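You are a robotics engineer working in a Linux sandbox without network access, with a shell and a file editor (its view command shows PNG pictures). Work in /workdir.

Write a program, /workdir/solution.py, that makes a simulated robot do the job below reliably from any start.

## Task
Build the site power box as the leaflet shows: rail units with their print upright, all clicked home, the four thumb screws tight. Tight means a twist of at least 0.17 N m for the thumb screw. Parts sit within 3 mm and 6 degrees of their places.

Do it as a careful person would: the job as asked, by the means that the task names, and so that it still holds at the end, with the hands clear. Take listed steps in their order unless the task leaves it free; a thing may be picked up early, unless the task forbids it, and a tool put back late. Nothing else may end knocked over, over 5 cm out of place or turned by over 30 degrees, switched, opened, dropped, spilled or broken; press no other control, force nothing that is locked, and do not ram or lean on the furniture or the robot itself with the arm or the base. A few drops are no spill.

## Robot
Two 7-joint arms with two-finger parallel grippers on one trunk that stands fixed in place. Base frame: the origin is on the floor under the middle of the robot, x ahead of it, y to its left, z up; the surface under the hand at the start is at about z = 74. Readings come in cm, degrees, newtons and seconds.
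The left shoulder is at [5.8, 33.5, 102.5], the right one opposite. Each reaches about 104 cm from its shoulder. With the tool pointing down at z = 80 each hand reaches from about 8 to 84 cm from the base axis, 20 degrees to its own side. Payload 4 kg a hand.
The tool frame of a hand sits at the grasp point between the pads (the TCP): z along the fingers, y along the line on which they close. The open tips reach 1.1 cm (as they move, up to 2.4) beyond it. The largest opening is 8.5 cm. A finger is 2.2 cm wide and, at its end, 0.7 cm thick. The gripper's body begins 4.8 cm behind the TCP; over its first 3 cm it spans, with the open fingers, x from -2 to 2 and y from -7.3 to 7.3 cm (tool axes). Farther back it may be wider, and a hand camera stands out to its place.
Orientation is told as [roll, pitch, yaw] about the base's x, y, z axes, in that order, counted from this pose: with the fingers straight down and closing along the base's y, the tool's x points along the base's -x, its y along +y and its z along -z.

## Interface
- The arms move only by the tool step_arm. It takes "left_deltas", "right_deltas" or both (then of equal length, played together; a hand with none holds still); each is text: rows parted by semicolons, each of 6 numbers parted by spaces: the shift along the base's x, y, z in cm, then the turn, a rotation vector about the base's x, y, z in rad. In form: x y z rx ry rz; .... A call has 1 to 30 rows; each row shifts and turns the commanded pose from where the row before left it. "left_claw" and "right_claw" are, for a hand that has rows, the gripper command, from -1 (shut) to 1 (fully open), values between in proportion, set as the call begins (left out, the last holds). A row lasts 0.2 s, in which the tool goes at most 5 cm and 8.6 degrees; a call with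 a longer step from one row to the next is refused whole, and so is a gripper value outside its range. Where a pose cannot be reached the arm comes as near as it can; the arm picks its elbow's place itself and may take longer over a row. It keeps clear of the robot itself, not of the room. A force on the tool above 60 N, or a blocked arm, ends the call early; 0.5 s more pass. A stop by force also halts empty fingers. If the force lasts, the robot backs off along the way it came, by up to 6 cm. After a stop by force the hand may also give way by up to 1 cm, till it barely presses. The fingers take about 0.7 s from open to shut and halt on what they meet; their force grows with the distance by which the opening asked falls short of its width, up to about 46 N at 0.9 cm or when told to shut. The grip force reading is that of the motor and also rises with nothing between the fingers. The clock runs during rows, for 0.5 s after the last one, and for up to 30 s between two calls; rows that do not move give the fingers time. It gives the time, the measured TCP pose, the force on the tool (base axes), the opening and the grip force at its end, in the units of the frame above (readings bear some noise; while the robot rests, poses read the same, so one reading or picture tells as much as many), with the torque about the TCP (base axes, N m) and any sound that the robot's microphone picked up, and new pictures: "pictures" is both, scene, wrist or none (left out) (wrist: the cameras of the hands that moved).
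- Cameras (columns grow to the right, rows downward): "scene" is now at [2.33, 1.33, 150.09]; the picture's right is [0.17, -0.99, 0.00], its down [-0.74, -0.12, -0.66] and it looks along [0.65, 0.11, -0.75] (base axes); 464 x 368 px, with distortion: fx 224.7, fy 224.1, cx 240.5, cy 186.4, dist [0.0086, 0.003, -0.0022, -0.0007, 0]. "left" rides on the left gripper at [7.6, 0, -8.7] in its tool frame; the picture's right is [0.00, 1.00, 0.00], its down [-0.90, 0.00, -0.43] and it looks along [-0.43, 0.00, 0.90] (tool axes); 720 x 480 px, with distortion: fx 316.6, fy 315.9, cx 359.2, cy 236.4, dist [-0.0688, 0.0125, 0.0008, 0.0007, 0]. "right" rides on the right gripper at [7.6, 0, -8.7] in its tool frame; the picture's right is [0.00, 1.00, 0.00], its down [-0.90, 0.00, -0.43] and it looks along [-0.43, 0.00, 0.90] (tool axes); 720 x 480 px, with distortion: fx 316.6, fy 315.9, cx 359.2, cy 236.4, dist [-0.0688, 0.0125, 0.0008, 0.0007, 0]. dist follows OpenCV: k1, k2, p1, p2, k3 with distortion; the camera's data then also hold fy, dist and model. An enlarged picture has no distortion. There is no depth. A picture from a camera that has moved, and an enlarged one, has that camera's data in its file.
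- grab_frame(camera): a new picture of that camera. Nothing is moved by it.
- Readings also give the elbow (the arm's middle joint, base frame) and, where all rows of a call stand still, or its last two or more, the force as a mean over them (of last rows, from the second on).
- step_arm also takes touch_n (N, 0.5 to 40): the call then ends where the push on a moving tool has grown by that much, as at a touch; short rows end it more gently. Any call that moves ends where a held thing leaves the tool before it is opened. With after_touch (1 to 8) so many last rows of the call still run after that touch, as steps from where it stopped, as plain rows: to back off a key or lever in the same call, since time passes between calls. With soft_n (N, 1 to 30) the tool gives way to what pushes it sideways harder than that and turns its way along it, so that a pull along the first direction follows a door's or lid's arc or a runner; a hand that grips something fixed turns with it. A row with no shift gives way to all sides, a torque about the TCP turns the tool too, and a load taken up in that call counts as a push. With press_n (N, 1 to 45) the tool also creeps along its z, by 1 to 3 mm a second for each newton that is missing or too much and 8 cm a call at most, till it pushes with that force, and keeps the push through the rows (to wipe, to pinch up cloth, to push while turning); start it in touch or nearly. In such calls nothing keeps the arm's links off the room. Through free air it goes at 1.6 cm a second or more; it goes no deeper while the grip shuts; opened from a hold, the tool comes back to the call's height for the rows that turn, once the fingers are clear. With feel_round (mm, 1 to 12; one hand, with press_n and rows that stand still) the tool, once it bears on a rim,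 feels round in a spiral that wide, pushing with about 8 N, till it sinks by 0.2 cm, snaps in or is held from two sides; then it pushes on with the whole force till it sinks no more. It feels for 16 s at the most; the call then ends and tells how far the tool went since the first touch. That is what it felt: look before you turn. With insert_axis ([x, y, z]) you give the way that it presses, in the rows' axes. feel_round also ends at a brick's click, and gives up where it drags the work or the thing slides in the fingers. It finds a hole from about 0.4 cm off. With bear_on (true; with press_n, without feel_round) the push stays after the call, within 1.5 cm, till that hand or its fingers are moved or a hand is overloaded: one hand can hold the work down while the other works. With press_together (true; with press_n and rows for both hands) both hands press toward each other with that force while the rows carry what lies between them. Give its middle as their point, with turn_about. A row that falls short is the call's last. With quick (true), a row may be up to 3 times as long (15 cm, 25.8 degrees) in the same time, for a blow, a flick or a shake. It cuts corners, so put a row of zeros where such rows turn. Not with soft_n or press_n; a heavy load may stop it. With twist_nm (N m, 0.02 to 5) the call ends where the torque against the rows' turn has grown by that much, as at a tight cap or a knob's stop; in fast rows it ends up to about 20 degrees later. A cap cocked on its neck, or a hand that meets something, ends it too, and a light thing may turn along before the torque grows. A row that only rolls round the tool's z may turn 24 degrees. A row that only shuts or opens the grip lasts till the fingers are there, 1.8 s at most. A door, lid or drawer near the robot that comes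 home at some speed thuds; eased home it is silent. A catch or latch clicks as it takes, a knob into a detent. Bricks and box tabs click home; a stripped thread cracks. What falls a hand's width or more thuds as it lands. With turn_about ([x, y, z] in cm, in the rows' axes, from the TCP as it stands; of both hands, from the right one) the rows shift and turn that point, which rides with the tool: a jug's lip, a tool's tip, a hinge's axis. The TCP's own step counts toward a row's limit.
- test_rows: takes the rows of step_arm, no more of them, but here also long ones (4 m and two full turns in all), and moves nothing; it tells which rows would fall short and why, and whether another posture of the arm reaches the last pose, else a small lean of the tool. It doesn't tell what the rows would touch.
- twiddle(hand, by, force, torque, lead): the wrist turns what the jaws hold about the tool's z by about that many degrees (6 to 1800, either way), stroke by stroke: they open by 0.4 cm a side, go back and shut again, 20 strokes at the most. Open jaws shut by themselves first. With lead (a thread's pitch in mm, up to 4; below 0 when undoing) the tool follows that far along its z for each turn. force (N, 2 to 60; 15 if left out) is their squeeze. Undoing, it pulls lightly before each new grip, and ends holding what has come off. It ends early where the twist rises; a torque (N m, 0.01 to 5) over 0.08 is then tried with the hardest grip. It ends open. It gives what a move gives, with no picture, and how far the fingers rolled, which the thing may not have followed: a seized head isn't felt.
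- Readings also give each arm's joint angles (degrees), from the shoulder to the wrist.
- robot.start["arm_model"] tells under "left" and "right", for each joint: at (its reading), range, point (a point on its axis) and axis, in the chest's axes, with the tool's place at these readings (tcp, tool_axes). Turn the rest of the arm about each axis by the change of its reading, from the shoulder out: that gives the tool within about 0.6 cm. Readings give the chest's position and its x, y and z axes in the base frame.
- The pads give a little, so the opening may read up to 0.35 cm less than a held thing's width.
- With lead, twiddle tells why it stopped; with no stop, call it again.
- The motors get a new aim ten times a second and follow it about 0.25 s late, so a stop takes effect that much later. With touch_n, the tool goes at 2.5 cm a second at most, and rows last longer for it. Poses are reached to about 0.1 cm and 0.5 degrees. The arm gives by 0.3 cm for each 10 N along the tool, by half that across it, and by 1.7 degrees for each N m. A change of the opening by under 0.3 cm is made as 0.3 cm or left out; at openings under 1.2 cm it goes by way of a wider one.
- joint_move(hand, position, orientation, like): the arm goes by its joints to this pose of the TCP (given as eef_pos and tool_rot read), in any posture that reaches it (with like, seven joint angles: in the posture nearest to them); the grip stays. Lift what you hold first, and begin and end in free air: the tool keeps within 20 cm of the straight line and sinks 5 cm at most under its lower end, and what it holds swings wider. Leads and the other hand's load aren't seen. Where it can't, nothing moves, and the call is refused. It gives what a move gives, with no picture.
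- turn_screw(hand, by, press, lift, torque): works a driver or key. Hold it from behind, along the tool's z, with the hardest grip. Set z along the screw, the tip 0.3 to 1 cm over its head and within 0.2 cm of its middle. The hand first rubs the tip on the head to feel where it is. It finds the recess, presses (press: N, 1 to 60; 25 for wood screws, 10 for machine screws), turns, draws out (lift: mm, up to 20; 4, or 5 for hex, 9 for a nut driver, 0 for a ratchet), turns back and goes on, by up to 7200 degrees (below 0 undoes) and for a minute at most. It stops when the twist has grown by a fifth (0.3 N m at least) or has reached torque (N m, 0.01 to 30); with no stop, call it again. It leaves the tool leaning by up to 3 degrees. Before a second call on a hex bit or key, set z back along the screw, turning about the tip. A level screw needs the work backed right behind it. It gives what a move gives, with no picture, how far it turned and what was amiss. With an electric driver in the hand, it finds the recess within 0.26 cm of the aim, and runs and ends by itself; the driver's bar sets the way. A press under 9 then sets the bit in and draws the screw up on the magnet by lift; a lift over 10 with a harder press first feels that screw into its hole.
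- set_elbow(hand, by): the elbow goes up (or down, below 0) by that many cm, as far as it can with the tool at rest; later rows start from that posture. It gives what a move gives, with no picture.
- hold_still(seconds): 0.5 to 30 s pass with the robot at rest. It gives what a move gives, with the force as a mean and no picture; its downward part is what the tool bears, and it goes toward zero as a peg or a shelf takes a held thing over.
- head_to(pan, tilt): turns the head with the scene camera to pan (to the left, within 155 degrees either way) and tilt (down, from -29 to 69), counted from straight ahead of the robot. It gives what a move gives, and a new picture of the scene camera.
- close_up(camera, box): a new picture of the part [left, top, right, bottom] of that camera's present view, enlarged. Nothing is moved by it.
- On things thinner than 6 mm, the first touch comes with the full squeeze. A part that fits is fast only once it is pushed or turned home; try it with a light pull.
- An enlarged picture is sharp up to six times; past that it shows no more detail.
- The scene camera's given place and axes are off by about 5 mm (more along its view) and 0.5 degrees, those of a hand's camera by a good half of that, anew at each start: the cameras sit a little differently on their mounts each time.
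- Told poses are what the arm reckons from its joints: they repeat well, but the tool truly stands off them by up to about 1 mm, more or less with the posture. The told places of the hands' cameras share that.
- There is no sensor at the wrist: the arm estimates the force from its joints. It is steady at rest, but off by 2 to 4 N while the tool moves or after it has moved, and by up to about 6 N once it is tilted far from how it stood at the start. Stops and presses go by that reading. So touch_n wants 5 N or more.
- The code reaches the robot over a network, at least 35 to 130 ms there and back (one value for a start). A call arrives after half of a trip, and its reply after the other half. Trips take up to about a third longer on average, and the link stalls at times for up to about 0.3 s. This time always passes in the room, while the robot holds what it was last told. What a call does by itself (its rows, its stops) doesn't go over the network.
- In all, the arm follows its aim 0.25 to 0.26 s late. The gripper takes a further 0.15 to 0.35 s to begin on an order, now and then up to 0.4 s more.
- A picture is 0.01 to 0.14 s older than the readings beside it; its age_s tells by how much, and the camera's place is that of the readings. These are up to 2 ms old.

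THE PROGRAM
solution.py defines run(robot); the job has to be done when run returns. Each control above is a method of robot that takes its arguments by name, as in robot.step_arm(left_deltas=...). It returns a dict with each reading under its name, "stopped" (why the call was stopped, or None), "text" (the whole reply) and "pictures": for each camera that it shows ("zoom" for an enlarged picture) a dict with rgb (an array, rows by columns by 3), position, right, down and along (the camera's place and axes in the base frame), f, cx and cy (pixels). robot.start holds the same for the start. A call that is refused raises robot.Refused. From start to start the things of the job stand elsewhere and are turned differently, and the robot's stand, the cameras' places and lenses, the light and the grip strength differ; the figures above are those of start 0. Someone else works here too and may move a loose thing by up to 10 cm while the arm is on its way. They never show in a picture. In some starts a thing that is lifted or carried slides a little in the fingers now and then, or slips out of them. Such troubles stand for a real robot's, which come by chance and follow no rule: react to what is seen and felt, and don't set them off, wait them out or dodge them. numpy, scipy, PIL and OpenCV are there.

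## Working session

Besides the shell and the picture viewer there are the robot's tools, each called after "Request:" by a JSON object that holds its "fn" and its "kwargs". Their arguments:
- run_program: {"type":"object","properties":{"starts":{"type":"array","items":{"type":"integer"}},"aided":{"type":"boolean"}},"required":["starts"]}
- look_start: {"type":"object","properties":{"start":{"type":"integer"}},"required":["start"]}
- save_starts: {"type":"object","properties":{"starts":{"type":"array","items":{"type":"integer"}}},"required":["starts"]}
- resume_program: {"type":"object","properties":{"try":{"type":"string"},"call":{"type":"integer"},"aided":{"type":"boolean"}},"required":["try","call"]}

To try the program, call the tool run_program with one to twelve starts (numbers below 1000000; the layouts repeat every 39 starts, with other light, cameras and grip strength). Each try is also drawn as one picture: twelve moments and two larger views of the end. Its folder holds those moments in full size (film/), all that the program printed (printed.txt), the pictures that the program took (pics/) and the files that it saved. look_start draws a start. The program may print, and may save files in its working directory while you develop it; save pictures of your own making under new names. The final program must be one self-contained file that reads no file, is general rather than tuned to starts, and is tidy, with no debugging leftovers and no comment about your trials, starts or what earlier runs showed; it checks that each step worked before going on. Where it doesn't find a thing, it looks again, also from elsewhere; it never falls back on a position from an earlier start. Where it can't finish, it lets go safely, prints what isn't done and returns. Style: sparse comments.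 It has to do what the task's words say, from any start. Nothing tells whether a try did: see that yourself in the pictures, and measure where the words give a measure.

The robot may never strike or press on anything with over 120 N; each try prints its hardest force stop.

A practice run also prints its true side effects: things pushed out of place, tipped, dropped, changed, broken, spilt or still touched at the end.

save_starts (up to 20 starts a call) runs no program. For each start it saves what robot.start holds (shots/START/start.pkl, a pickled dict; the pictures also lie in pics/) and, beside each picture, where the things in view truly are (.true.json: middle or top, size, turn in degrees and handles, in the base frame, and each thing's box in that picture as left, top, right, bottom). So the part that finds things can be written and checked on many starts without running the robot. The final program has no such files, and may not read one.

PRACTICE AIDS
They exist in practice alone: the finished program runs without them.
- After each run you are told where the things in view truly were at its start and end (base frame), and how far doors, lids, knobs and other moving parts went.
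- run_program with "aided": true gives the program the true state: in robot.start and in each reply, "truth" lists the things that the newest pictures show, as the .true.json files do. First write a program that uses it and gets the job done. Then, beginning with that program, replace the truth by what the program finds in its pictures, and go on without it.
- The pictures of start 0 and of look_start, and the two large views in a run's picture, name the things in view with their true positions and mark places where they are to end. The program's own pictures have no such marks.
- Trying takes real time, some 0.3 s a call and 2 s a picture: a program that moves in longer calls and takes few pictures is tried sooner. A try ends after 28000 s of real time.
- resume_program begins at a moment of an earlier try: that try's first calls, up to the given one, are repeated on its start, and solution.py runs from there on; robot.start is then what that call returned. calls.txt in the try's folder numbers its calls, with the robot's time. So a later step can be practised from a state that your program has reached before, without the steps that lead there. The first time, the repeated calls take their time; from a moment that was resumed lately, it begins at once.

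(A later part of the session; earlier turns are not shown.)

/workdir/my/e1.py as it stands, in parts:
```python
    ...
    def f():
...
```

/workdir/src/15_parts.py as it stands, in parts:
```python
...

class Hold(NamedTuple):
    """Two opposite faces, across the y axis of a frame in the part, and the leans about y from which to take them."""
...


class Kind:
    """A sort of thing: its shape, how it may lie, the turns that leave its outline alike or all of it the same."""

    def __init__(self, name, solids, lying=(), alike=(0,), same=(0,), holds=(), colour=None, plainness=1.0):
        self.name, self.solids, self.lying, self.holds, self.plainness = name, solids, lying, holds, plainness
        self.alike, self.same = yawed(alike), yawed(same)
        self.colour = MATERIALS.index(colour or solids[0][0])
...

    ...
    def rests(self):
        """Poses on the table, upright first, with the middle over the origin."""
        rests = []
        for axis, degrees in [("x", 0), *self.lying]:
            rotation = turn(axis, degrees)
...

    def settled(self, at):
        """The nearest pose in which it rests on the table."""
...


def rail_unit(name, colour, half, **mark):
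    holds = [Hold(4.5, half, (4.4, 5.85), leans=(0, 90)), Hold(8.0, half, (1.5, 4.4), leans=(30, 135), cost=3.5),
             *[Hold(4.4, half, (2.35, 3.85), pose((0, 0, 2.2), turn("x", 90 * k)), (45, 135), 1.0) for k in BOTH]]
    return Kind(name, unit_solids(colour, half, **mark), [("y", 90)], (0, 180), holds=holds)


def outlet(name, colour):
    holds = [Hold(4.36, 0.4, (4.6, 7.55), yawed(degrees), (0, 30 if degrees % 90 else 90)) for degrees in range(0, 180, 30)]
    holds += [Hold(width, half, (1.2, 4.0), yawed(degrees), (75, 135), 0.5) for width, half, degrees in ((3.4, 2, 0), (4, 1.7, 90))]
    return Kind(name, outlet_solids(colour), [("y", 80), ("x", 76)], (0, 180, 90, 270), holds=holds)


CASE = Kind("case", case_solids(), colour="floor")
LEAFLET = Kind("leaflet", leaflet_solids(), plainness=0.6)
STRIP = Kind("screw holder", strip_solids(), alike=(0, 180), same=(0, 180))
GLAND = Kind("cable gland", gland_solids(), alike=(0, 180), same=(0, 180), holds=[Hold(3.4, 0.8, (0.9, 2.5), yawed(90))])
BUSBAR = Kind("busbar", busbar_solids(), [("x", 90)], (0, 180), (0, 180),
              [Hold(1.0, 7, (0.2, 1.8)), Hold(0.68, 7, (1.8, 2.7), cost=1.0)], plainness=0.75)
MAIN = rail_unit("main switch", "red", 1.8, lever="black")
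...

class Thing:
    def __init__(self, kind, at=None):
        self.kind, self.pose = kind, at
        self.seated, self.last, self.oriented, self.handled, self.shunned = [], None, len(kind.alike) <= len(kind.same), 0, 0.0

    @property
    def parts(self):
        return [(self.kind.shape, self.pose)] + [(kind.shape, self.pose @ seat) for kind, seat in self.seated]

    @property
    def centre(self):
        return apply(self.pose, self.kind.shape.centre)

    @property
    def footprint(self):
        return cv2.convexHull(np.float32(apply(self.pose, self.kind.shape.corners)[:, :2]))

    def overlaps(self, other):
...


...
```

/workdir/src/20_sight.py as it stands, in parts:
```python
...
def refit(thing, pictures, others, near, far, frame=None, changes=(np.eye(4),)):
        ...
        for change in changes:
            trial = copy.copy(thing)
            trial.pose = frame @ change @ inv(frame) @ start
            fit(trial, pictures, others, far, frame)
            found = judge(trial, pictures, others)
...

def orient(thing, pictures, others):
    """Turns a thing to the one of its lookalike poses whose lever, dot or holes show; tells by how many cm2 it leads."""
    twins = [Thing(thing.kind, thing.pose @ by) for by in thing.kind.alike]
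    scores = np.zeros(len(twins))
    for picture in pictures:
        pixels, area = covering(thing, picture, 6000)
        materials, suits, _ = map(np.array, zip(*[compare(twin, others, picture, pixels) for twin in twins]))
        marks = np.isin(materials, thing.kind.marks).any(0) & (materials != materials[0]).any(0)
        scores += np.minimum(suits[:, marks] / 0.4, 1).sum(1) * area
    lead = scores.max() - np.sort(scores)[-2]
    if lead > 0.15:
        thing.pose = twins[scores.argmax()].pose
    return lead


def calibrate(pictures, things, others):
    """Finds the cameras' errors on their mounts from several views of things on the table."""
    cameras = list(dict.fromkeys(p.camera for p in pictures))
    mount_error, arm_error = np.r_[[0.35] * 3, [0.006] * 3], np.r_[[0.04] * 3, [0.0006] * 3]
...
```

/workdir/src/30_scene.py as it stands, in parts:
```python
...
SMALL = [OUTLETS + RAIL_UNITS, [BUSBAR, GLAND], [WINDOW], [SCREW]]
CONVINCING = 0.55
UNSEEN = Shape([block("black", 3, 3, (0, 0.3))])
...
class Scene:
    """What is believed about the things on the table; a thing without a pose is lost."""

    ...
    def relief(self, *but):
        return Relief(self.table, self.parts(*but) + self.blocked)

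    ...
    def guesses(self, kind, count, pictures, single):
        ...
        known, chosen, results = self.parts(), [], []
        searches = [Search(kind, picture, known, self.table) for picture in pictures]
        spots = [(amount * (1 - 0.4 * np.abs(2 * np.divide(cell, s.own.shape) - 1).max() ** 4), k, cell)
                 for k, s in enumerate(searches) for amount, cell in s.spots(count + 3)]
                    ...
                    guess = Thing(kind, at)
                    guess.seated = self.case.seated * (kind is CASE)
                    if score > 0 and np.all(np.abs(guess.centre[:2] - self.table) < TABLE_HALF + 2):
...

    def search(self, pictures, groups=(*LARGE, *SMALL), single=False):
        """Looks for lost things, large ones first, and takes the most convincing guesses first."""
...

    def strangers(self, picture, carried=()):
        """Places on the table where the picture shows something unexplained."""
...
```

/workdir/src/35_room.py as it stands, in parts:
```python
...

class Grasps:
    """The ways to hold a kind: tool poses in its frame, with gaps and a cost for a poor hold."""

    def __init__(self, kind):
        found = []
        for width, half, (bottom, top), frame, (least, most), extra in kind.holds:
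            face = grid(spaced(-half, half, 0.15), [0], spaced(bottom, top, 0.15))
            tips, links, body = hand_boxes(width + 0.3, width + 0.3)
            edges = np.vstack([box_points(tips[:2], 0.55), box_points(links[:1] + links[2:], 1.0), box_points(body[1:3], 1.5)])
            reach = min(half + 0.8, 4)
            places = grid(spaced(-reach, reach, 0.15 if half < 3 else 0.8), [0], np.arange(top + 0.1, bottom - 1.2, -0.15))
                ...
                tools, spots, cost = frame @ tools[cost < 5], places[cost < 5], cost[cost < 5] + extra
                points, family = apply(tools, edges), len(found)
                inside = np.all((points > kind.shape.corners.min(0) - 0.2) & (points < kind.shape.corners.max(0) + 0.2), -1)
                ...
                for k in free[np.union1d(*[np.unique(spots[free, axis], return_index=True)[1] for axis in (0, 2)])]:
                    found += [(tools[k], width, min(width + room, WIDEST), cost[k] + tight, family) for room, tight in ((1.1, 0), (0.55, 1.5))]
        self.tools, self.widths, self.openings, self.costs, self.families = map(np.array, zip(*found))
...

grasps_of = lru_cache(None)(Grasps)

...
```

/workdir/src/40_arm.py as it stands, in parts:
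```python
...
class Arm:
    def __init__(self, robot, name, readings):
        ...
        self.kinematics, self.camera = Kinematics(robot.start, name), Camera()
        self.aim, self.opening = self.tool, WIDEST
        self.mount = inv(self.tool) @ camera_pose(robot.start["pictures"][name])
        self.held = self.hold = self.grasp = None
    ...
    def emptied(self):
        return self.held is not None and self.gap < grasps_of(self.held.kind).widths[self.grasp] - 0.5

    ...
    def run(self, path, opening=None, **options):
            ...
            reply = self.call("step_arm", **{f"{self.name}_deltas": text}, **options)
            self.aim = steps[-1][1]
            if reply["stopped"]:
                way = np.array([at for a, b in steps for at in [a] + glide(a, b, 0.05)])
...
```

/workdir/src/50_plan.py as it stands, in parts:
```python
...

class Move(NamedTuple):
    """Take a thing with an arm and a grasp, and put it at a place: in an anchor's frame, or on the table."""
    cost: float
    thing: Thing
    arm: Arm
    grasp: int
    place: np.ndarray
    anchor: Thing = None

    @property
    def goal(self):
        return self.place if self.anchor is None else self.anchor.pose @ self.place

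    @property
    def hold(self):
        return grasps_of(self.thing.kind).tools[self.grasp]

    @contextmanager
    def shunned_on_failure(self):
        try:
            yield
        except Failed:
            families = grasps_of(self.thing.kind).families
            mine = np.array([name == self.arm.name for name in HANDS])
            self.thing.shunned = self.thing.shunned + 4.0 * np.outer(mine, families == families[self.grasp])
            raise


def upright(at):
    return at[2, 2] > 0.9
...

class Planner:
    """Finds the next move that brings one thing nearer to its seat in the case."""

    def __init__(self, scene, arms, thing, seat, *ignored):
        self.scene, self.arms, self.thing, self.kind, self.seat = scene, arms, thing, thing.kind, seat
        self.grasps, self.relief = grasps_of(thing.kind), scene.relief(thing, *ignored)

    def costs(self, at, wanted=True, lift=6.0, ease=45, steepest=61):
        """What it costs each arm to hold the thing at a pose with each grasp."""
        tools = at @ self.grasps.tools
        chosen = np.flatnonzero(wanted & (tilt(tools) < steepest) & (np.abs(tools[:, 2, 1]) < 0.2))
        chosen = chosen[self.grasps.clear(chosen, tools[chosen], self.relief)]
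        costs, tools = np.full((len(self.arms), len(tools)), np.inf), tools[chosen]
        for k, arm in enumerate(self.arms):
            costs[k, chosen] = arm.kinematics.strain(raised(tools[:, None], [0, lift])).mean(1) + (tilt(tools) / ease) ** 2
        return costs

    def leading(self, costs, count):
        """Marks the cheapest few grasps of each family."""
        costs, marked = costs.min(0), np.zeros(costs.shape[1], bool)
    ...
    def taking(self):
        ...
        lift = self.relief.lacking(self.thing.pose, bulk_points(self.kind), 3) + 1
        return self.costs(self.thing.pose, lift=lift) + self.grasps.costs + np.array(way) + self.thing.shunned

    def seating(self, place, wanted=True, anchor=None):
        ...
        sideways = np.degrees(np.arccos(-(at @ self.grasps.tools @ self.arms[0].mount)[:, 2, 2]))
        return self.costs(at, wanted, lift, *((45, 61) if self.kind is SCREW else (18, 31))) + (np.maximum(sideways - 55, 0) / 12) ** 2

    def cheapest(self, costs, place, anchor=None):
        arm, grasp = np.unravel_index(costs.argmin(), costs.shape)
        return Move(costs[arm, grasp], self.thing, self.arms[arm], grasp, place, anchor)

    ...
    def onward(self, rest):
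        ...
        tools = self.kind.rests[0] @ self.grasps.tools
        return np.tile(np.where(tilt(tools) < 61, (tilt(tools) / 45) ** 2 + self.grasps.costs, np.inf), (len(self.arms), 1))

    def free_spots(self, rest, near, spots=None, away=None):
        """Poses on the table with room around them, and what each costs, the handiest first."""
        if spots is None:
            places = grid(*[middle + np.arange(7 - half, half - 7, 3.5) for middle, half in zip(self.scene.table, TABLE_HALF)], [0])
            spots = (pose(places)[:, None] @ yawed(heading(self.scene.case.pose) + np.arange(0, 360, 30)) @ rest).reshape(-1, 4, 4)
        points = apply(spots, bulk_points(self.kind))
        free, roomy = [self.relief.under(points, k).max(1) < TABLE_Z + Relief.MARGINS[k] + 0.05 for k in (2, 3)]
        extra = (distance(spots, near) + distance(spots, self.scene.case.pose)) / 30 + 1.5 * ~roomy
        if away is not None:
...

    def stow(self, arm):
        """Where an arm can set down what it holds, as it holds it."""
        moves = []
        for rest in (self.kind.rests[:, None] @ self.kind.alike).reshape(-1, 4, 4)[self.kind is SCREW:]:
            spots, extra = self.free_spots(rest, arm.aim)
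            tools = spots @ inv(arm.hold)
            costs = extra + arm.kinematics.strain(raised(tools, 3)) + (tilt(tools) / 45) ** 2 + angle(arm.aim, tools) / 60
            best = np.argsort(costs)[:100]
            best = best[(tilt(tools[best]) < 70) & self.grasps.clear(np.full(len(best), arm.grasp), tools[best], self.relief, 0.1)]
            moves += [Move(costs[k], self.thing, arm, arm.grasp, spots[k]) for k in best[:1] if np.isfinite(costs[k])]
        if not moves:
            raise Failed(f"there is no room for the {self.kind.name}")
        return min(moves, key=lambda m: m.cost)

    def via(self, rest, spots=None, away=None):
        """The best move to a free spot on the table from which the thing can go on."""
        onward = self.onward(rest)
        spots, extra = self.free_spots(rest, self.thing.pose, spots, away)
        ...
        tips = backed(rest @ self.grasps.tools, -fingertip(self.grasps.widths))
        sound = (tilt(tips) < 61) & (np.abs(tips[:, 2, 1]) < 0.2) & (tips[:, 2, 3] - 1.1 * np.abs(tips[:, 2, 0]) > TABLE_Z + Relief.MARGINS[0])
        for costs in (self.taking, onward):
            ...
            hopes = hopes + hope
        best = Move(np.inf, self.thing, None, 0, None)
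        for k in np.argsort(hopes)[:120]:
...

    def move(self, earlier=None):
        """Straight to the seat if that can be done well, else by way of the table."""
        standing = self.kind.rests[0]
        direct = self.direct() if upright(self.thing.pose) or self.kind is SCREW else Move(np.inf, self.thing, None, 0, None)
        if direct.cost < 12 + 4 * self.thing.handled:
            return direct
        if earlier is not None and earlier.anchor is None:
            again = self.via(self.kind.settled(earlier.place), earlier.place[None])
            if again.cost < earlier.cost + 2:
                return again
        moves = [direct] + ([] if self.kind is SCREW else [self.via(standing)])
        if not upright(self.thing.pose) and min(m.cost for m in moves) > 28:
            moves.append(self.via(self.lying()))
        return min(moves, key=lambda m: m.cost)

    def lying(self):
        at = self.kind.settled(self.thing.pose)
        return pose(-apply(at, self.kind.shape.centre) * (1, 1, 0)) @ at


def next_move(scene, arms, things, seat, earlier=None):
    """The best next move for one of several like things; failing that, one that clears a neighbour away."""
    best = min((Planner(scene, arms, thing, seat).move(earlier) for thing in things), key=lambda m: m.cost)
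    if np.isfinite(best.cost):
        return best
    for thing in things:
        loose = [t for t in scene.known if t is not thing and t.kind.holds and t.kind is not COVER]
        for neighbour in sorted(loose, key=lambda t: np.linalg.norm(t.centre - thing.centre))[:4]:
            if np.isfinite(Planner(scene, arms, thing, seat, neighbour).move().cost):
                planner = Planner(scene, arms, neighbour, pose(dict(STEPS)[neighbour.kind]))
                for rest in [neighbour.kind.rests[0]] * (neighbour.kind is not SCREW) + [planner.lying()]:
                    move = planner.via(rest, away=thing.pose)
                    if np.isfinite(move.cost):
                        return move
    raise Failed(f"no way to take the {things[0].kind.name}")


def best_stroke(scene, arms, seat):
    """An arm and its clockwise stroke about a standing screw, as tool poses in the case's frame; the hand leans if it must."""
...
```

```bash
cd /workdir; cat my/ed.py; tail -n 30 my/b1.py; echo ----; tail -n 25 my/b5.py; cat my/p2.py; cat my/g3.py my/gpar.sh
```

```text
def sub(f,a,b):
    import glob
    f=glob.glob('/workdir/src/'+f+'*')[0] if f[0].isdigit() else '/workdir/'+f
    s=open(f).read(); assert s.count(a)==1,(f,s.count(a),a); open(f,'w').write(s.replace(a,b))
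def between(f,a,b,new):
    import glob
    f=glob.glob('/workdir/src/'+f+'*')[0] if f[0].isdigit() else '/workdir/'+f
    s=open(f).read(); i=s.index(a); j=s.index(b,i+1) if b else len(s); open(f,'w').write(s[:i]+new+s[j:])
exec(open('/workdir/my/env.py').read())
rng=np.random.default_rng(0); rows=[]
def feats(t,p,others):
    share=exposure(t,p,others)
    if share*(2 if t.kind.shape.radius>10 else 1)<.35: return None
    tr=copy.copy(t); fit(tr,[p],others,NUDGED)
    m,su,sh=compare(tr,others,p,covering(tr,p,400)[0]); 
    sup,n=support(tr,[p],others,.1)
    col=np.minimum(su[sh]/.4,1).mean() if sh.any() else 0
    ray=unit(t.centre-p.eye)
    return share,sup,col,-ray[2],np.linalg.norm(t.centre-p.eye),n,np.linalg.norm(tr.centre-t.centre)
for r in sys.argv[2:]:
    for f in sorted(glob.glob(f'/workdir/runs/018_start{r}/p[0-9]*.pkl')):
        d=pickle.load(open(f,'rb'))
        if d['shadow']<1 or not d['truth']: continue
        p,S,d=loaddump(f); carried=[(KINDS[d['held']].shape,d['tool']@d['hold'])] if d['held'] else []
        focus=d['tool'][:3,3]-6*Z
        for t in S.known:
            if t.kind is LEAFLET or np.linalg.norm(t.centre-focus)>15+t.kind.shape.radius: continue
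            if t.kind not in (SCREW,WINDOW,STRIP) and min(np.linalg.norm(q['centre']-t.centre) for q in d['truth'])>.6: continue
            others=S.parts(t)+carried
            v=feats(t,p,others)
            if v is None: continue
            rows.append((1,t.kind.name,f[18+1:],v))
            if rng.random()<.6:
                n=copy.copy(t); a=rng.random()*6.28; n.pose=pose(rng.uniform(2,9)*np.array([np.cos(a),np.sin(a),0]))@t.pose
                if not any(n.overlaps(o) for o in S.known if o is not t):
                    v=feats(n,p,others)
                    if v is not None: rows.append((0,t.kind.name,f[19:],v+(np.linalg.norm(n.centre-t.centre),)))
pickle.dump(rows,open(sys.argv[1],'wb'))
----
import sys
exec(open('/workdir/my/env.py').read())
rng=np.random.default_rng(1); rows=[]
for r in sys.argv[2:]:
    for f in sorted(glob.glob(f'/workdir/runs/018_start{r}/p[0-9]*.pkl')):
        d=pickle.load(open(f,'rb'))
        if not d['held'] or d['shadow']<1: continue
        p,S,d=loaddump(f); k=KINDS[d['held']]; o=S.parts(); pads=backed(d['tool'],1-fingertip(d['gap']))
        t0=Thing(k,d['tool']@d['hold']); fit(t0,[p],o,IN_HAND,pads,FINE); m0=judge(t0,[p],o)
        t=Thing(k,d['tool']@d['hold']); m=refit(t,[p],o,IN_HAND,SLID,pads,SLIDES)
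        q=min(d['truth'],key=lambda q:np.linalg.norm(q['centre']-t.centre))
        if m!=m0 or m0<.6: print(r,f[-7:-4],k.name[:7],'%.2f->%.2f'%(m0,m),(t0.centre-q['centre']).round(1),(t.centre-q['centre']).round(1),'a%.0f'%angle(t.pose,t0.pose))
        if m0>.5 and rng.random()<.6:
            a,dz=rng.uniform(-1,1)*rng.choice([6,25]),rng.uniform(0,1)
            s=Thing(k,pads@inv(pose((0,0,dz),turn('y',a)))@inv(pads)@t.pose); m2=refit(s,[p],o,IN_HAND,SLID,pads,SLIDES)
            rows.append((k.name,a,dz,m,m2,np.linalg.norm(s.centre-t.centre),angle(s.pose,t.pose),np.linalg.norm((s.pose[:2,3]-t.pose[:2,3]))))
pickle.dump(rows,open(sys.argv[1],'wb'))
import sys
exec(open('/workdir/my/env.py').read())
def pictures(run):
    cams={h:Camera() for h in HANDS}; pics=[]
    for f in sorted(glob.glob(f'/workdir/runs/{run}/p0[0-3]*.pkl')):
        p,S,d=loaddump(f)
        if S.known: break
        p.camera=cams[d['arm']]; pics.append(p); table=S.table
    for c in cams.values(): c.balance([p for p in pics if p.camera is c])
    return pics,table
def survey(run):
    pics,table=pictures(run); s=int(run.split('start')[1])
    t0=time.time(); S=Scene(table); t00=table.copy(); S.align(pics); S.search(pics,LARGE,True); t1=time.time()
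    calibrate(pics,S.known,[]); S.find_leaflet(pics); print(t00,S.table.round(1),"leaf",(S.things[1].pose[:2,3]-S.table).round(1),round(heading(S.things[1].pose),1),round(S.things[1].merit,2),end=" "); S.search(pics); tr=truth(s); out=[]
    for t in S.known:
        d=min(tr,key=lambda q:np.linalg.norm(q['centre']-t.centre)); e=np.linalg.norm(d['centre']-t.centre)
        intr=t.kind not in(LEAFLET,STRIP,WINDOW,SCREW)
        if intr and (e>.45 or abs(t.pose[2,2]-np.cos(np.radians(d['tilt'])))>.15): out.append('%s %.2f BAD %.1f'%(t.kind.name[:7],t.merit,e))
        elif t.kind is SCREW: out.append('%.2f%s'%(t.merit,t.centre.round().astype(int)[:2]))
        elif t.merit<.68: out.append('%s %.2f'%(t.kind.name[:7],t.merit))
    print(s,len(pics),'t %.0f %.0f'%(t1-t0,time.time()-t1),'LOST',[t.kind.name for t in S.lost],'|',', '.join(out),'odd',[o.round().astype(int)[:2].tolist() for p in pics for o in S.strangers(p)],flush=True)
    return pics,S
if __name__=='__main__':
    for s in sys.argv[1:]: survey(s if 'start' in s else '018_start'+s)
import sys
exec(open('/workdir/my/env.py').read())
NAMES={'power box case':CASE,'power box cover':COVER,'copper busbar':BUSBAR,'cable gland':GLAND,'yellow site outlet':YELLOW_OUTLET,'blue site outlet':BLUE_OUTLET,**{k.name:k for k in RAIL_UNITS}}
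class Rob: pass
def world(s):
    r=Rob(); r.start=pickle.load(open(f'/workdir/shots/{s}/start.pkl','rb')); rd=dict(r.start); arms=[Arm(r,h,rd) for h in HANDS]
    S=Scene(table_middle(r.start['pictures']['scene']))
    if os.path.exists(f'/workdir/my/lab{s}.pkl'):
        for t,(n,p) in zip(S.things,pickle.load(open(f'/workdir/my/lab{s}.pkl','rb'))):
            if t.kind in (LEAFLET,STRIP,SCREW,WINDOW): t.pose=p
    else:
        S.things[1].pose=pose([S.table[0]+12,S.table[1],74],turn('z',-90)); S.things[2].pose=pose([S.table[0]-23,S.table[1]-2,74],turn('z',90))
    for d in truth(s):
        k=NAMES[d['name']]; t=next((t for t in S.lost if t.kind is k),None)
        if t: t.pose=pose(np.array(d['centre'])*(1,1,0),turn('z',d['yaw']+180*(d['tilt']>0 and k in OUTLETS)))@k.rests[int(d['tilt']>0)]
    return S,arms
if __name__=='__main__':
  for s in map(int,sys.argv[1:]):
    S,arms=world(s); out=[]; t0=time.time(); n=0
    for kind,place in STEPS:
        seat=pose(place); o=kind.name[:4]+':'
        for tries in range(6):
            things=[t for t in S.known if t.kind is kind]
            if not things: break
            try: m=next_move(S,arms,things,seat)
            except Failed as e: o+='FAIL'; S.things.remove(things[0]); break
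            n+=1; g=grasps_of(m.thing.kind)
            o+='%s%s%.0f/%.0f%s(%.0f)'%('*'*(m.thing.kind is not kind),m.arm.name[0],tilt(m.thing.pose@m.hold),tilt(m.goal@m.hold),'W'*int(g.widths[m.grasp]>7)+'L'*int(not upright(m.goal)),m.cost)
            m.arm.aim=raised(m.goal@m.hold,8); m.thing.pose=m.goal; m.thing.handled+=1
            if m.anchor is S.case: S.things.remove(m.thing); break
        else: o+='LOOP'
        S.case.seated.append((kind,seat)); out.append(o)
    print(s,S.case.pose[:2,3].round(),'n',n,'t%.0f'%(time.time()-t0),' '.join(out),flush=True)
export OMP_NUM_THREADS=1 OPENBLAS_NUM_THREADS=1; cd /workdir
(python my/g3.py $1 > /tmp/a.txt 2>&1 & python my/g3.py $2 > /tmp/b.txt 2>&1; wait); cat /tmp/a.txt /tmp/b.txt
```

```bash
cd /workdir; grep -n "refit" my/*.py | cut -c1-220; cat my/b2.py | head -20; cat my/sum.py; cat my/e2.py | head -20; grep -n "thumb" runs/018_start48/log.txt | grep "look" | tail -12 | cut -c1-200
```

```text
my/b5.py:10:        t=Thing(k,d['tool']@d['hold']); m=refit(t,[p],o,IN_HAND,SLID,pads,SLIDES)
my/b5.py:15:            s=Thing(k,pads@inv(pose((0,0,dz),turn('y',a)))@inv(pads)@t.pose); m2=refit(s,[p],o,IN_HAND,SLID,pads,SLIDES)
import pickle,numpy as np
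R=pickle.load(open('/tmp/ba.pkl','rb'))+pickle.load(open('/tmp/bb.pkl','rb'))
for k in dict.fromkeys(r[1] for r in R):
    o=k[:10].ljust(11)
    for lab,qs in ((1,[0,1,5,50]),(0,[50,90,99,100])):
        v=np.array([r[3][:7] for r in R if r[1]==k and r[0]==lab])
        if len(v): o+=' n%4d m'%len(v)+str(np.percentile(v[:,1]*np.sqrt(v[:,2]),qs).round(2))+' s'+str(np.percentile(v[:,1],qs).round(2))
    print(o)
bad=sorted([r for r in R if r[0] and r[3][1]*r[3][2]**.5<.42],key=lambda r:r[3][1]*r[3][2]**.5)
print(len(bad))
for r in bad[:25]: print(r[1][:8],r[2],np.round(r[3],2))
"""compact log summary: python my/sum.py RUN [from_call]"""
import sys,re
for run in sys.argv[1].split(','):
    first=int(sys.argv[2]) if len(sys.argv)>2 else 0
    n=0; out=''; print('###',run)
    for l in open(f'/workdir/runs/{run}/log.txt'):
        l=l.rstrip(); m=re.match(r'#(\d+)',l)
        if m: n=int(m[1])
        if n<first: continue
        if l.startswith('TAKE'):
            k=re.match(r'TAKE (.*) (left|right) cost (\S+) w(\S+) tilt (\S+)',l); out+='\n%d %s %s w%s %s%s'%(n,k[1][:5],k[2][0],k[4],k[5],'S' if 'seat' in l else '')
        elif l.startswith('  hold'): out+=' h'+l[7:11]
        elif l.startswith('  proud'): out+=' p'+l[8:]
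        elif l.startswith('FAILED'): out+=' !%d %s'%(n,l[7:60])
        elif l.startswith('SURVEY'): out+=l[:l.index(']')+1]
        elif l.startswith('NOTE'): out+=' '+l[5:]
        elif m:
            if 'heard' in l: out+=' '+re.search(r'heard: (\w+)',l)[1]
            if 'twist_nm' in l: out+=' T'+(re.search(r'STOP +(\d+)',l)[1] if 'STOP' in l else '-')
            elif 'STOP' in l and ': touch' not in l: out+=' STOP@%d %s'%(n,l[l.index('STOP')+5:][:70])
            if ' joint ' in l: out+=' J'
    print(out)
def run(robot):
    def f():
        job=restore(robot,'/workdir/runs/012_start7/s562.pkl'); S=job.scene
        S.case.seated[-1]=(SCREW,raised(S.case.seated[-1][1],.6))
        job.build()
        pickle.dump(snapshot(job), open("s%03d.pkl" % NCALL[0], "wb"))
        p=job.overlook(S.case.centre,30); draw(p,S.known,'end.jpg')
        seat=S.case.seated[15][1]
        arm,stroke=best_stroke(S,job.arms,seat); job.use(arm); stroke=list(S.case.pose@stroke); mid=stroke[len(stroke)//2]
        arm.travel(mid,S.relief(),(),3.2); arm.lower(mid,12,.3)
        for tq in (.2,.3,.45,1.5):
            r=arm.call('twiddle',hand=arm.name,by=200,force=60,torque=tq); log('NOTE',tq,r['text'][-200:].split('tilt')[-1])
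        arm.aim=arm.tool; arm.line(raised(arm.aim,4)); job.park(arm)
    guarded(f)
506:  look v402 odd [] screw  0.72 d0.10o ; blue o 0.81 d0.09 e[-0.1 -0.   0. ]; thumb  0.63 d0.19o ; blue o 0.78 d0.14o e[-0.1 -0.   0. ]
524:  look v415 odd [] blue o 0.94 d0.04 e[-0.1 -0.   0. ]; thumb  0.77 d0.08o 
531:  look v421 odd [] case 0.68 d0.10o e[-0. -0.  0.]; screw  0.69 d0.00o ; thumb  0.72 d0.17o ; thumb  0.60 d0.13o 
540:  look v428 odd [] screw  0.68 d0.34o ; thumb  0.68 d0.13o ; blue o 0.77 d0.15o e[0.  0.1 0. ]
575:  look v453 odd [] screw  0.75 d0.00o ; thumb  0.84 d0.32o ; thumb  0.64 d0.15o 
584:  look v460 odd [] case 0.94 d0.15o e[-0.1  0.2  0. ]; screw  0.95 d1.08o ; thumb  0.71 d0.18o 
592:  look v466 odd [] case 0.76 d0.14o e[0.1 0.2 0. ]; screw  0.96 d0.33o ; thumb  0.75 d0.09o ; thumb  0.64 d0.11o 
599:  look v472 odd [] case 0.79 d0.07o e[0.1 0.1 0. ]; screw  0.82 d0.35o ; thumb  0.72 d0.13o 
610:  look v479 odd [] case 0.73 d0.10o e[-0.1  0.   0. ]; thumb  0.75 d0.04o 
625:  look v491 odd [] case 0.49 d0.06o e[-0.1  0.1  0. ]; thumb  0.40 d0.36o 
644:  look v505 odd [] thumb  0.82 d0.16o 
665:  look v520 odd [] screw  0.74 d0.00o ; thumb  0.86 d0.12o 
```

```bash
cd /workdir/my
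cat > /tmp/e.py <<'E'
from ed import *
# ---- parts
sub('15','''    def settled(self, at):''','''    def lowered(self, at):
        """A pose turned alike, with the middle over the origin and the lowest corner on the table."""
        x, y, _ = at[:3, :3] @ self.shape.centre
        return pose((-x, -y, TABLE_Z - (self.shape.corners @ at[2, :3]).min()), at[:3, :3])

    def at_rest(self, at):
        return angle(self.settled(at), at) < 7 and abs(apply(self.settled(at), self.shape.centre) - apply(at, self.shape.centre))[2] < 0.45

    def settled(self, at):''')
between('15','''        rests = []
        for axis, degrees in''','''    def lowered''','''        return np.array([self.lowered(pose(rotation=turn(*way))) for way in [("x", 0), *self.lying]])

''')
between('15','def rail_unit','def outlet(','''def rail_unit(name, colour, half, **mark):
    ends = [pose((0, 0, 2.2), turn("x", 90 * k)) for k in BOTH]
    holds = [Hold(4.5, half, (4.4, 5.85), leans=(0, 90)), Hold(8.0, half, (1.5, 4.4), leans=(30, 135), cost=3.5),
             *[Hold(4.4, half, (2.35, 3.85), end, (45, 135), 1.0) for end in ends],
             *[Hold(4.4, half, (2.35, 3.85), end, (0, 30), SPARE) for end in ends],
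             *[Hold(2 * half, 2, (1.5, 4), end @ yawed(90), cost=SPARE) for end in ends],
             Hold(2 * half, 2.25, (3.5, 6), yawed(90), cost=SPARE), Hold(2 * half, 4, (-3, -0.55), pose(rotation=DOWN) @ yawed(90), cost=SPARE)]
    return Kind(name, unit_solids(colour, half, **mark), [("y", 90)], (0, 180), holds=holds)


''')
sub('15','''    holds += [Hold(width, half, (1.2, 4.0), yawed(degrees), (75, 135), 0.5) for width, half, degrees in ((3.4, 2, 0), (4, 1.7, 90))]
''','''    for width, half, degrees in ((3.4, 2, 0), (4, 1.7, 90)):
        holds += [Hold(width, half, (1.2, 4.0), yawed(degrees), (75, 135), 0.5), Hold(width, half, (0, 2.5), yawed(degrees), (135, 180), SPARE),
                  Hold(5.4, 2.4, (4.05, 4.6), yawed(degrees), (45, 135), SPARE)]
''')
sub('15','''same=(0, 180), holds=[Hold(3.4, 0.8, (0.9, 2.5), yawed(90))])''','''same=(0, 180),
             holds=[Hold(3.4, 0.8, (0.9, 2.5), yawed(90)), Hold(3.4, 0.8, (0.9, 2.5), yawed(90), (60, 135), SPARE),
                    Hold(3.8, 0.6, (0.2, 3.2), leans=(0, 135), cost=SPARE)])''')
sub('15','''class Hold(NamedTuple):''','''SPARE = 10.0  # The cost of a hold that is only for awkward cases.


class Hold(NamedTuple):''')
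between('15','class Thing:','''    @property
    def parts(self)''','''class Thing:
    """One thing. It is astray when it does not simply rest on the table, and lost when it has no pose."""

    def __init__(self, kind, at=None):
        self.kind, self.pose, self.seated, self.oriented = kind, at, [], len(kind.alike) <= len(kind.same)
        self.former = self.last = None
        self.astray, self.trust, self.handled, self.shunned = False, 1, 0, 0.0

    def put(self, at):
        self.pose = at if self.astray else self.kind.settled(at)

    def copy(self, at):
        twin = copy.copy(self)
        twin.pose = at
        return twin

''')
# ---- sight
sub('20','''            trial = copy.copy(thing)
            trial.pose = frame @ change @ inv(frame) @ start
''','''            trial = thing.copy(frame @ change @ inv(frame) @ start)
''')
sub('20','''twins = [Thing(thing.kind, thing.pose @ by) for by in thing.kind.alike]''','''twins = [thing.copy(thing.pose @ by) for by in thing.kind.alike]''')
# ---- scene
sub('30','CONVINCING = 0.55','SURE, CONVINCING, BELIED = 0.72, 0.55, 0.4')
sub('30','''    """What is believed about the things on the table; a thing without a pose is lost."""''','''    """What is believed about the things on the table."""''')
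sub('30','''        return Relief(self.table, self.parts(*but) + self.blocked)''','''        doubtful = [part for t in self.lost if t.former is not None for part in t.copy(t.former).parts]
        return Relief(self.table, self.parts(*but) + doubtful + self.blocked)''')
sub('30','''        searches = [Search(kind, picture, known, self.table) for picture in pictures]
''','''        seated, looks = self.case.seated * (kind is CASE), kind
        if seated:
            solids = kind.solids + [moved(solid, seat) for part, seat in seated for solid in part.solids]
            looks = Kind(kind.name, solids, colour="yellow" if COVER in dict(seated) else "floor")
        searches = [Search(looks, picture, known, self.table) for picture in pictures]
''')
sub('30','guess.seated = self.case.seated * (kind is CASE)','guess.seated = seated')
between('30','    def search(self','    def strangers','''    def search(self, pictures, groups=(*LARGE, *SMALL), single=False, levels=(SURE, CONVINCING, CONVINCING)):
        """Looks for lost things on the table, large ones first, and takes the most convincing guesses first."""
        for group, least in itertools.product(groups, levels):
            wanted = [t.kind for t in self.lost if t.kind in group]
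            guesses = [g for kind in dict.fromkeys(wanted) for g in self.guesses(kind, wanted.count(kind), pictures, single)]
            for merit, guess in sorted(guesses, key=lambda g: -g[0]):
                thing = next((t for t in self.lost if t.kind is guess.kind), None)
                if thing and merit > least * guess.kind.plainness and not any(guess.overlaps(t) for t in self.known):
                    thing.astray, thing.trust, thing.merit = False, 1, merit
                    self.accept(thing, guess.pose, pictures)

    def hunt(self, thing, pictures, around):
        """Looks near a place for a lost thing in any pose, also on top of others."""
        kind, known, found = thing.kind, self.parts(), []
        relief, evidence = Relief(self.table, known), Evidence(kind, pictures, known)
        places = around + grid(spaced(-20, 20, 0.6), spaced(-20, 20, 0.6), [0])
        places[:, 2] = relief.under(places, 0) + min(kind.shape.centre[2], 2)
        for at in [at for spot in evidence.spots(places, 3) for at in evidence.poses(spot, relief)]:
            guess = Thing(kind, at)
            fit(guess, pictures, known, ANYHOW)
            flipped = guess.copy(guess.pose @ pose(2 * kind.shape.centre * Z, turn("x", 180)))
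            found += [(judge(g, pictures, known) + 0.02 * g.pose[2, 2], g) for g in (guess, flipped)]
        merit, best = max(found, key=lambda f: f[0])
        thing.merit = merit
        if merit > CONVINCING * kind.plainness:
            thing.astray, thing.trust = not kind.at_rest(best.pose), 1
            self.accept(thing, best.pose, pictures)

    def recheck(self, pictures):
        """Takes back lost things that are still where they were; they are less readily doubted again."""
        for thing in self.lost:
            trial, others = thing.copy(thing.former), self.parts()
            if thing.former is not None and (views := [p for p in pictures if exposure(trial, p, others) > 0.4]):
                thing.merit = self.refit(trial, views, others)
                if thing.merit > CONVINCING * thing.kind.plainness:
                    thing.trust += 1
                    self.accept(thing, trial.pose, views)

    def confirm(self, picture, focus, carried=()):
        """Refits the things near a point that the picture shows; those that it belies are lost."""
        for thing in self.known:
            if thing.kind is LEAFLET or np.linalg.norm(thing.centre - focus) > 13 + thing.kind.shape.radius:
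                continue
            trial, others = thing.copy(thing.pose), self.parts(thing) + list(carried)
            share = exposure(thing, picture, others) * (2 if thing.kind.shape.radius > 10 else 1)
            if share > 0.35:
                thing.merit = self.refit(trial, [picture], others)
                if thing.merit * thing.trust < BELIED * thing.kind.plainness * min(1, share + 0.2):
                    self.lose(thing)
                elif share > 0.5 or thing is self.case:
                    self.accept(thing, trial.pose, [picture], carried)
            elif share > 0.08 and thing is self.case:
                fit(trial, [picture], others, NUDGED * (0.3, 0.3, 1, 1, 1, 0.05), blurs=FINE)
                thing.put(trial.pose)

    @staticmethod
    def refit(thing, pictures, others):
        return refit(thing, pictures, others, *((ANYHOW / 5, ANYHOW / 2) if thing.astray else (NUDGED, NUDGED)))

    def accept(self, thing, at, pictures, carried=()):
        thing.put(at)
        thing.oriented |= orient(thing, [p for p in pictures if p.shows(thing.centre)], self.parts(thing) + list(carried))
        thing.put(thing.pose)

    def lose(self, thing):
        thing.last, thing.former, thing.pose, thing.shunned = thing.centre, thing.pose, None, 0.0
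        thing.oriented = len(thing.kind.alike) <= len(thing.kind.same)

''')
between('20','def orient(','def calibrate','''def orient(thing, pictures, others):
    """Turns a thing to the one of its lookalike poses whose lever, dot or holes show; tells whether one clearly does."""
    if len(thing.kind.alike) <= len(thing.kind.same):
        return True
    twins = [thing.copy(thing.pose @ by) for by in thing.kind.alike]
    scores = np.zeros(len(twins))
    for picture in pictures:
        pixels, area = covering(thing, picture, 6000)
        materials, suits, _ = map(np.array, zip(*[compare(twin, others, picture, pixels) for twin in twins]))
        marks = np.isin(materials, thing.kind.marks).any(0) & (materials != materials[0]).any(0)
        scores += np.minimum(suits[:, marks] / 0.4, 1).sum(1) * area
    clear = bool(scores.max() - np.sort(scores)[-2] > 0.15)
    if clear:
        thing.pose = twins[scores.argmax()].pose
    return clear


''')
# ---- grasps
sub('35','''            edges = np.vstack([box_points(tips[:2], 0.55), box_points(links[:1] + links[2:], 1.0), box_points(body[1:3], 1.5)])
''','''            edges = np.vstack([box_points(tips, 0.55) * (1.12, 1, 1), box_points(links, 1.0), box_points(body[1:3], 1.5)])
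''')
E
python /tmp/e.py; cd ..; cat > my/w2.py <<'E'
exec(open('/workdir/my/env.py').read())
for k in (MAIN,BREAKER,YELLOW_OUTLET,GLAND,BUSBAR,COVER,SCREW,WINDOW):
    t=time.time(); g=grasps_of(k); print(k.name,len(g.costs),(g.costs<SPARE).sum(),len(set(g.families)),'%.1fs'%(time.time()-t), {w:(round(g.costs[g.widths==w].min(),1),int((g.widths==w).sum())) for w in sorted(set(g.widths.tolist()))})
E
python my/w2.py
```

```text
Traceback (most recent call last):
  File "/tmp/e.py", line 1, in <module>
    from ed import *
ModuleNotFoundError: No module named 'ed'
Traceback (most recent call last):
  File "/workdir/my/w2.py", line 3, in <module>
    t=time.time(); g=grasps_of(k); print(k.name,len(g.costs),(g.costs<SPARE).sum(),len(set(g.families)),'%.1fs'%(time.time()-t), {w:(round(g.costs[g.widths==w].min(),1),int((g.widths==w).sum())) for w in sorted(set(g.widths.tolist()))})
                                                                      ^^^^^
NameError: name 'SPARE' is not defined
```

```bash
cd /workdir/my; PYTHONPATH=/workdir/my python /tmp/e.py; cd ..; python my/w2.py
```

```text
main switch 12900 6340 174 10.3s {3.6: (np.float64(10.8), 5248), 4.4: (np.float64(2.4), 3040), 4.5: (np.float64(1.1), 1380), 8.0: (np.float64(4.3), 3232)}
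circuit breaker 11388 5084 174 6.3s {1.8: (np.float64(10.8), 5248), 4.4: (np.float64(2.3), 2448), 4.5: (np.float64(1.0), 1100), 8.0: (np.float64(4.3), 2592)}
yellow outlet 15464 7992 220 19.4s {3.4: (np.float64(1.4), 3032), 4.0: (np.float64(1.3), 2864), 4.36: (np.float64(0.8), 4960), 5.4: (np.float64(10.8), 4608)}
cable gland 5412 1008 76 2.2s {3.4: (np.float64(0.8), 2480), 3.8: (np.float64(10.8), 2932)}
busbar 984 984 28 0.4s {0.68: (np.float64(2.1), 208), 1.0: (np.float64(0.8), 776)}
cover 560 560 14 0.4s {1.34: (np.float64(0.8), 560)}
thumb screw 5008 5008 88 1.1s {2.2: (np.float64(0.8), 5008)}
window 856 856 14 0.5s {5.4: (np.float64(0.8), 856)}
```

```bash
cd /workdir/my; cat > /tmp/e.py <<'E'
from ed import *
sub('15','''SPARE = 10.0  # The cost of a hold that is only for awkward cases.


''','')
between('15','def rail_unit','CASE = Kind','''def rail_unit(name, colour, half, **mark):
    ends = [pose((0, 0, 2.2), turn("x", 90 * k)) for k in BOTH]
    holds = [Hold(4.5, half, (4.4, 5.85), leans=(0, 90)), Hold(8.0, half, (1.5, 4.4), leans=(30, 135), cost=3.5),
             *[Hold(4.4, half, (2.35, 3.85), end, (45, 135), 1.0) for end in ends]]
    spare = [*[Hold(4.4, half, (2.35, 3.85), end, (0, 30), 1.0) for end in ends], *[Hold(2 * half, 2, (1.5, 4), end @ yawed(90)) for end in ends],
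             Hold(2 * half, 2.25, (3.5, 6), yawed(90), cost=1.0), Hold(2 * half, 4, (-3, -0.55), pose(rotation=DOWN) @ yawed(90))]
    return Kind(name, unit_solids(colour, half, **mark), [("y", 90)], (0, 180), holds=holds, spare=spare)


def outlet(name, colour):
    holds, spare = [Hold(4.36, 0.4, (4.6, 7.55), yawed(d), (0, 30 if d % 90 else 90)) for d in range(0, 180, 30)], []
    for width, half, frame in ((3.4, 2, yawed(0)), (4, 1.7, yawed(90))):
        holds.append(Hold(width, half, (1.2, 4.0), frame, (75, 135), 0.5))
        spare += [Hold(width, half, (-2.5, 0), frame @ pose(rotation=DOWN), (0, 30)), Hold(5.4, 2.4, (4.05, 4.6), frame, (45, 135), 2.0)]
    return Kind(name, outlet_solids(colour), [("y", 80), ("x", 76)], (0, 180, 90, 270), holds=holds, spare=spare)


''')
between('15','''             holds=[Hold(3.4, 0.8, (0.9, 2.5), yawed(90)), Hold''','BUSBAR = Kind','''             holds=[Hold(3.4, 0.8, (0.9, 2.5), yawed(90))],
             spare=[Hold(3.4, 0.8, (0.9, 2.5), yawed(90), (60, 135)), Hold(3.8, 0.6, (0.2, 3.2), leans=(0, 135), cost=1.0)])
''')
sub('15','''    def __init__(self, name, solids, lying=(), alike=(0,), same=(0,), holds=(), colour=None, plainness=1.0):
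        self.name, self.solids, self.lying, self.holds, self.plainness = name, solids, lying, holds, plainness
''','''    def __init__(self, name, solids, lying=(), alike=(0,), same=(0,), holds=(), spare=(), colour=None, plainness=1.0):
        self.name, self.solids, self.lying, self.holds, self.spare, self.plainness = name, solids, lying, holds, spare, plainness
''')
sub('15','''    """A sort of thing: its shape, how it may lie, the turns that leave its outline alike or all of it the same."""''',
'''    """A sort of thing: its shape, how it may lie, the turns that leave its outline alike or all of it the same, and its holds."""''')
sub('15','self.handled, self.shunned = False, 1, 0, 0.0','self.handled, self.shunned = False, 1, 0, []')
sub('30','thing.centre, thing.pose, None, 0.0','thing.centre, thing.pose, None, []')
sub('35','''class Grasps:
    """The ways to hold a kind: tool poses in its frame, with gaps and a cost for a poor hold."""

    def __init__(self, kind):
        found = []
        for width, half, (bottom, top), frame, (least, most), extra in kind.holds:
''','''def has_room(tools, widths, openings, relief, give=0.0):
    """Whether the hand, opened for a grasp, is clear of the relief at each tool pose."""
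    result = np.zeros(len(tools), bool)
    widths, openings = np.broadcast_to(widths, len(tools)), np.broadcast_to(openings, len(tools))
    for width, opening in set(zip(widths, openings)):
        rest = np.flatnonzero((widths == width) & (openings == opening))
        for level, points in enumerate(hand_points(width, opening)):
            rest = rest[relief.lacking(tools[rest], points, level) < give]
        result[rest] = True
    return result


class Grasp(NamedTuple):
    """A tool pose in a part's frame, with the gaps shut and open; grasps of one family differ only in their place."""
    tool: np.ndarray
    width: float
    opening: float
    cost: float
    family: int


class Grasps(list):
    """The ways to hold a kind; the spare holds are for awkward cases."""

    def __init__(self, kind, spare):
        super().__init__()
        for width, half, (bottom, top), frame, (least, most), extra in [*kind.holds, *kind.spare * spare]:
''')
sub('35','points, family = apply(tools, edges), len(found)','points, family = apply(tools, edges), len(self)')
between('35','''                    found += [(tools[k]''','grasps_of =','''                    self += [Grasp(tools[k], width, min(width + room, WIDEST), cost[k] + tight, family) for room, tight in ((1.1, 0), (0.55, 1.5))]
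        self.tools, self.widths, self.openings, self.costs, self.families = map(np.array, zip(*self))


''')
sub('40','self.gap < grasps_of(self.held.kind).widths[self.grasp] - 0.5','self.gap < self.grasp.width - 0.5')
sub('40','''        self.aim, self.opening = self.tool, WIDEST
''','''        self.aim, self.trail, self.opening = self.tool, self.tool, WIDEST
''')
sub('40','''            self.aim = steps[-1][1]
''','''            self.trail, self.aim = self.aim, steps[-1][1]
''')
# ---- planner
between('50','class Move(','def upright','''class Move(NamedTuple):
    """Take a thing with an arm and a grasp, and put it at a place: in an anchor's frame, on the table, or (None) wherever it can go."""
    cost: float
    thing: Thing
    arm: Arm = None
    grasp: Grasp = None
    place: np.ndarray = None
    anchor: Thing = None

    @property
    def goal(self):
        return self.place if self.anchor is None else self.anchor.pose @ self.place

    @property
    def tool(self):
        return self.thing.pose @ self.grasp.tool

    @contextmanager
    def shunned_on_failure(self):
        try:
            yield
        except Failed:
            self.thing.shunned.append((self.arm, self.grasp.family))
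            raise


''')
between('50','class Planner:','    def leading','''class Planner:
    """Finds the next move that brings one thing nearer to its seat in the case; a bold one also tries awkward ways."""

    def __init__(self, scene, arms, thing, seat, *ignored, bold=False):
        self.scene, self.arms, self.thing, self.kind, self.seat = scene, arms, thing, thing.kind, seat
        self.bold, self.steepest = bold or thing.astray, 76 if bold else 61
        self.grasps, self.relief = grasps_of(thing.kind, self.bold), scene.relief(thing, *ignored)

    def costs(self, at, wanted=True, lift=6.0, ease=45, steepest=None, slant=0.2):
        """What it costs each arm to hold the thing at a pose with each grasp."""
        tools = at @ self.grasps.tools
        chosen = np.flatnonzero(wanted & (tilt(tools) < (steepest or self.steepest)) & (np.abs(tools[:, 2, 1]) < slant))
        chosen = chosen[has_room(tools[chosen], self.grasps.widths[chosen], self.grasps.openings[chosen], self.relief)]
        costs, tools = np.full((len(self.arms), len(tools)), np.inf), tools[chosen]
        for k, arm in enumerate(self.arms):
            costs[k, chosen] = arm.kinematics.strain(raised(tools[:, None], [0, lift])).mean(1) + (tilt(tools) / ease) ** 2 + 8 * tools[:, 2, 1] ** 2
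        return costs

''')
sub('50','''        return self.costs(self.thing.pose, lift=lift) + self.grasps.costs + np.array(way) + self.thing.shunned
''','''        costs = self.costs(self.thing.pose, lift=lift, slant=0.72 if self.thing.astray else 0.2) + self.grasps.costs + np.array(way)
        for arm, family in self.thing.shunned:
            costs[self.arms.index(arm), self.grasps.families == family] += 4
        return costs
''')
sub('50','self.arms[arm], grasp, place, anchor)','self.arms[arm], self.grasps[grasp], place, anchor)')
sub('50','*((45, 61) if self.kind is SCREW else (18, 31))','*((45, None) if self.kind is SCREW else (18, 31 + 15 * self.bold))')
sub('50','np.where(tilt(tools) < 61, (tilt','np.where(tilt(tools) < self.steepest, (tilt')
between('50','    def free_spots','        points = apply(spots','''    def free_spots(self, rest, near, spots=None, away=None):
        """Poses on the table with room around them, and what each costs, the handiest first."""
        case = self.scene.case.former if self.scene.case.pose is None else self.scene.case.pose
        if spots is None:
            places = grid(*[middle + np.arange(7 - half, half - 7, 3.5) for middle, half in zip(self.scene.table, TABLE_HALF)], [0])
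            spots = (pose(places)[:, None] @ yawed(heading(case) + np.arange(0, 360, 30)) @ rest).reshape(-1, 4, 4)
''')
sub('50','distance(spots, self.scene.case.pose)) / 30','distance(spots, case)) / 30')
between('50','    def stow(','    def via','''    def stow(self, arm):
        """Where an arm can set down what it holds: in a rest, or else just as it hangs from the upright hand."""
        hanging = self.kind.lowered(pose(rotation=DOWN) @ arm.hold)
        hanging = raised(hanging, max(0, TABLE_Z + 0.3 + fingertip(arm.grasp.width) - (hanging @ inv(arm.hold))[2, 3]))
        rests, moves = (self.kind.rests[self.kind is SCREW:, None] @ self.kind.alike).reshape(-1, 4, 4), []
        for rest, penalty in [(rest, 2 * (not upright(rest))) for rest in rests] + [(hanging, 15)]:
            spots, extra = self.free_spots(rest, arm.aim)
            tools = spots @ inv(arm.hold)
            costs = extra + penalty + arm.kinematics.strain(raised(tools, 3)) + (tilt(tools) / 45) ** 2 + angle(arm.aim, tools) / 60
            best = np.argsort(costs)[:100]
            best = best[(tilt(tools[best]) < 70) & has_room(tools[best], arm.grasp.width, arm.grasp.opening, self.relief, 0.1)]
            moves += [Move(costs[k], self.thing, arm, arm.grasp, spots[k]) for k in best[:1] if np.isfinite(costs[k])]
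        if not moves:
            raise Failed(f"there is no room for the {self.kind.name}")
        return min(moves, key=lambda m: m.cost)

''')
sub('50','sound = (tilt(tips) < 61)','sound = (tilt(tips) < self.steepest)')
sub('50','best = Move(np.inf, self.thing, None, 0, None)','best = Move(np.inf, self.thing)')
between('50','    def move(self','def best_stroke','''    def move(self, earlier=None):
        """Straight to the seat if that can be done well, else by way of the table."""
        thing, kind = self.thing, self.kind
        direct = self.direct() if thing.pose[2, 2] > 0.2 or kind is SCREW else Move(np.inf, thing)
        if direct.cost < 12 + 4 * thing.handled and (thing.oriented or not thing.astray):
            return direct
        if earlier is not None and earlier.anchor is None and earlier.place is not None:
            again = self.via(kind.settled(earlier.place), earlier.place[None])
            if again.cost < earlier.cost + 2:
                return again
        moves = [direct._replace(cost=direct.cost + 10 * (not thing.oriented))] + ([] if kind is SCREW else [self.via(kind.rests[0])])
        if min(m.cost for m in moves) > 28 and thing.astray:
            moves.append(self.cheapest(self.taking + 25, None))
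        elif min(m.cost for m in moves) > 28 and not upright(thing.pose):
            moves.append(self.via(kind.lowered(thing.pose)))
        return min(moves, key=lambda m: m.cost)


def next_move(scene, arms, things, seat, earlier=None):
    """The best next move for one of several like things; failing that, one that clears a neighbour away."""
    for bold in (False, True):
        best = min((Planner(scene, arms, thing, seat, bold=bold).move(earlier) for thing in things), key=lambda m: m.cost)
        if np.isfinite(best.cost):
            return best
        for thing in things:
            loose = [t for t in scene.known if t is not thing and t.kind.holds and t.kind is not COVER]
            for neighbour in sorted(loose, key=lambda t: np.linalg.norm(t.centre - thing.centre))[:4]:
                if np.isfinite(Planner(scene, arms, thing, seat, neighbour, bold=bold).move().cost):
                    planner = Planner(scene, arms, neighbour, pose(dict(STEPS)[neighbour.kind]), bold=bold)
                    for rest in [neighbour.kind.rests[0]] * (neighbour.kind is not SCREW) + [neighbour.kind.lowered(neighbour.pose)]:
                        move = planner.via(rest, away=thing.pose)
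                        if np.isfinite(move.cost):
                            return move
    raise Failed(f"no way to take the {things[0].kind.name}")


''')
E
PYTHONPATH=/workdir/my python /tmp/e.py; cd ..; sed -i 's/g=grasps_of(k);/g=grasps_of(k,False);/; s/(g.costs<SPARE).sum(),//' my/w2.py; python my/w2.py
```

```text
main switch 6340 98 5.8s {4.4: (np.float64(2.4), 1728), 4.5: (np.float64(1.1), 1380), 8.0: (np.float64(4.3), 3232)}
circuit breaker 5084 98 3.0s {4.4: (np.float64(2.3), 1392), 4.5: (np.float64(1.0), 1100), 8.0: (np.float64(4.3), 2592)}
yellow outlet 7992 132 13.9s {3.4: (np.float64(1.4), 1560), 4.0: (np.float64(1.3), 1472), 4.36: (np.float64(0.8), 4960)}
cable gland 1008 14 0.4s {3.4: (np.float64(0.8), 1008)}
busbar 984 28 0.4s {0.68: (np.float64(2.1), 208), 1.0: (np.float64(0.8), 776)}
cover 560 14 0.6s {1.34: (np.float64(0.8), 560)}
thumb screw 5008 88 1.1s {2.2: (np.float64(0.8), 5008)}
window 856 14 0.4s {5.4: (np.float64(0.8), 856)}
```

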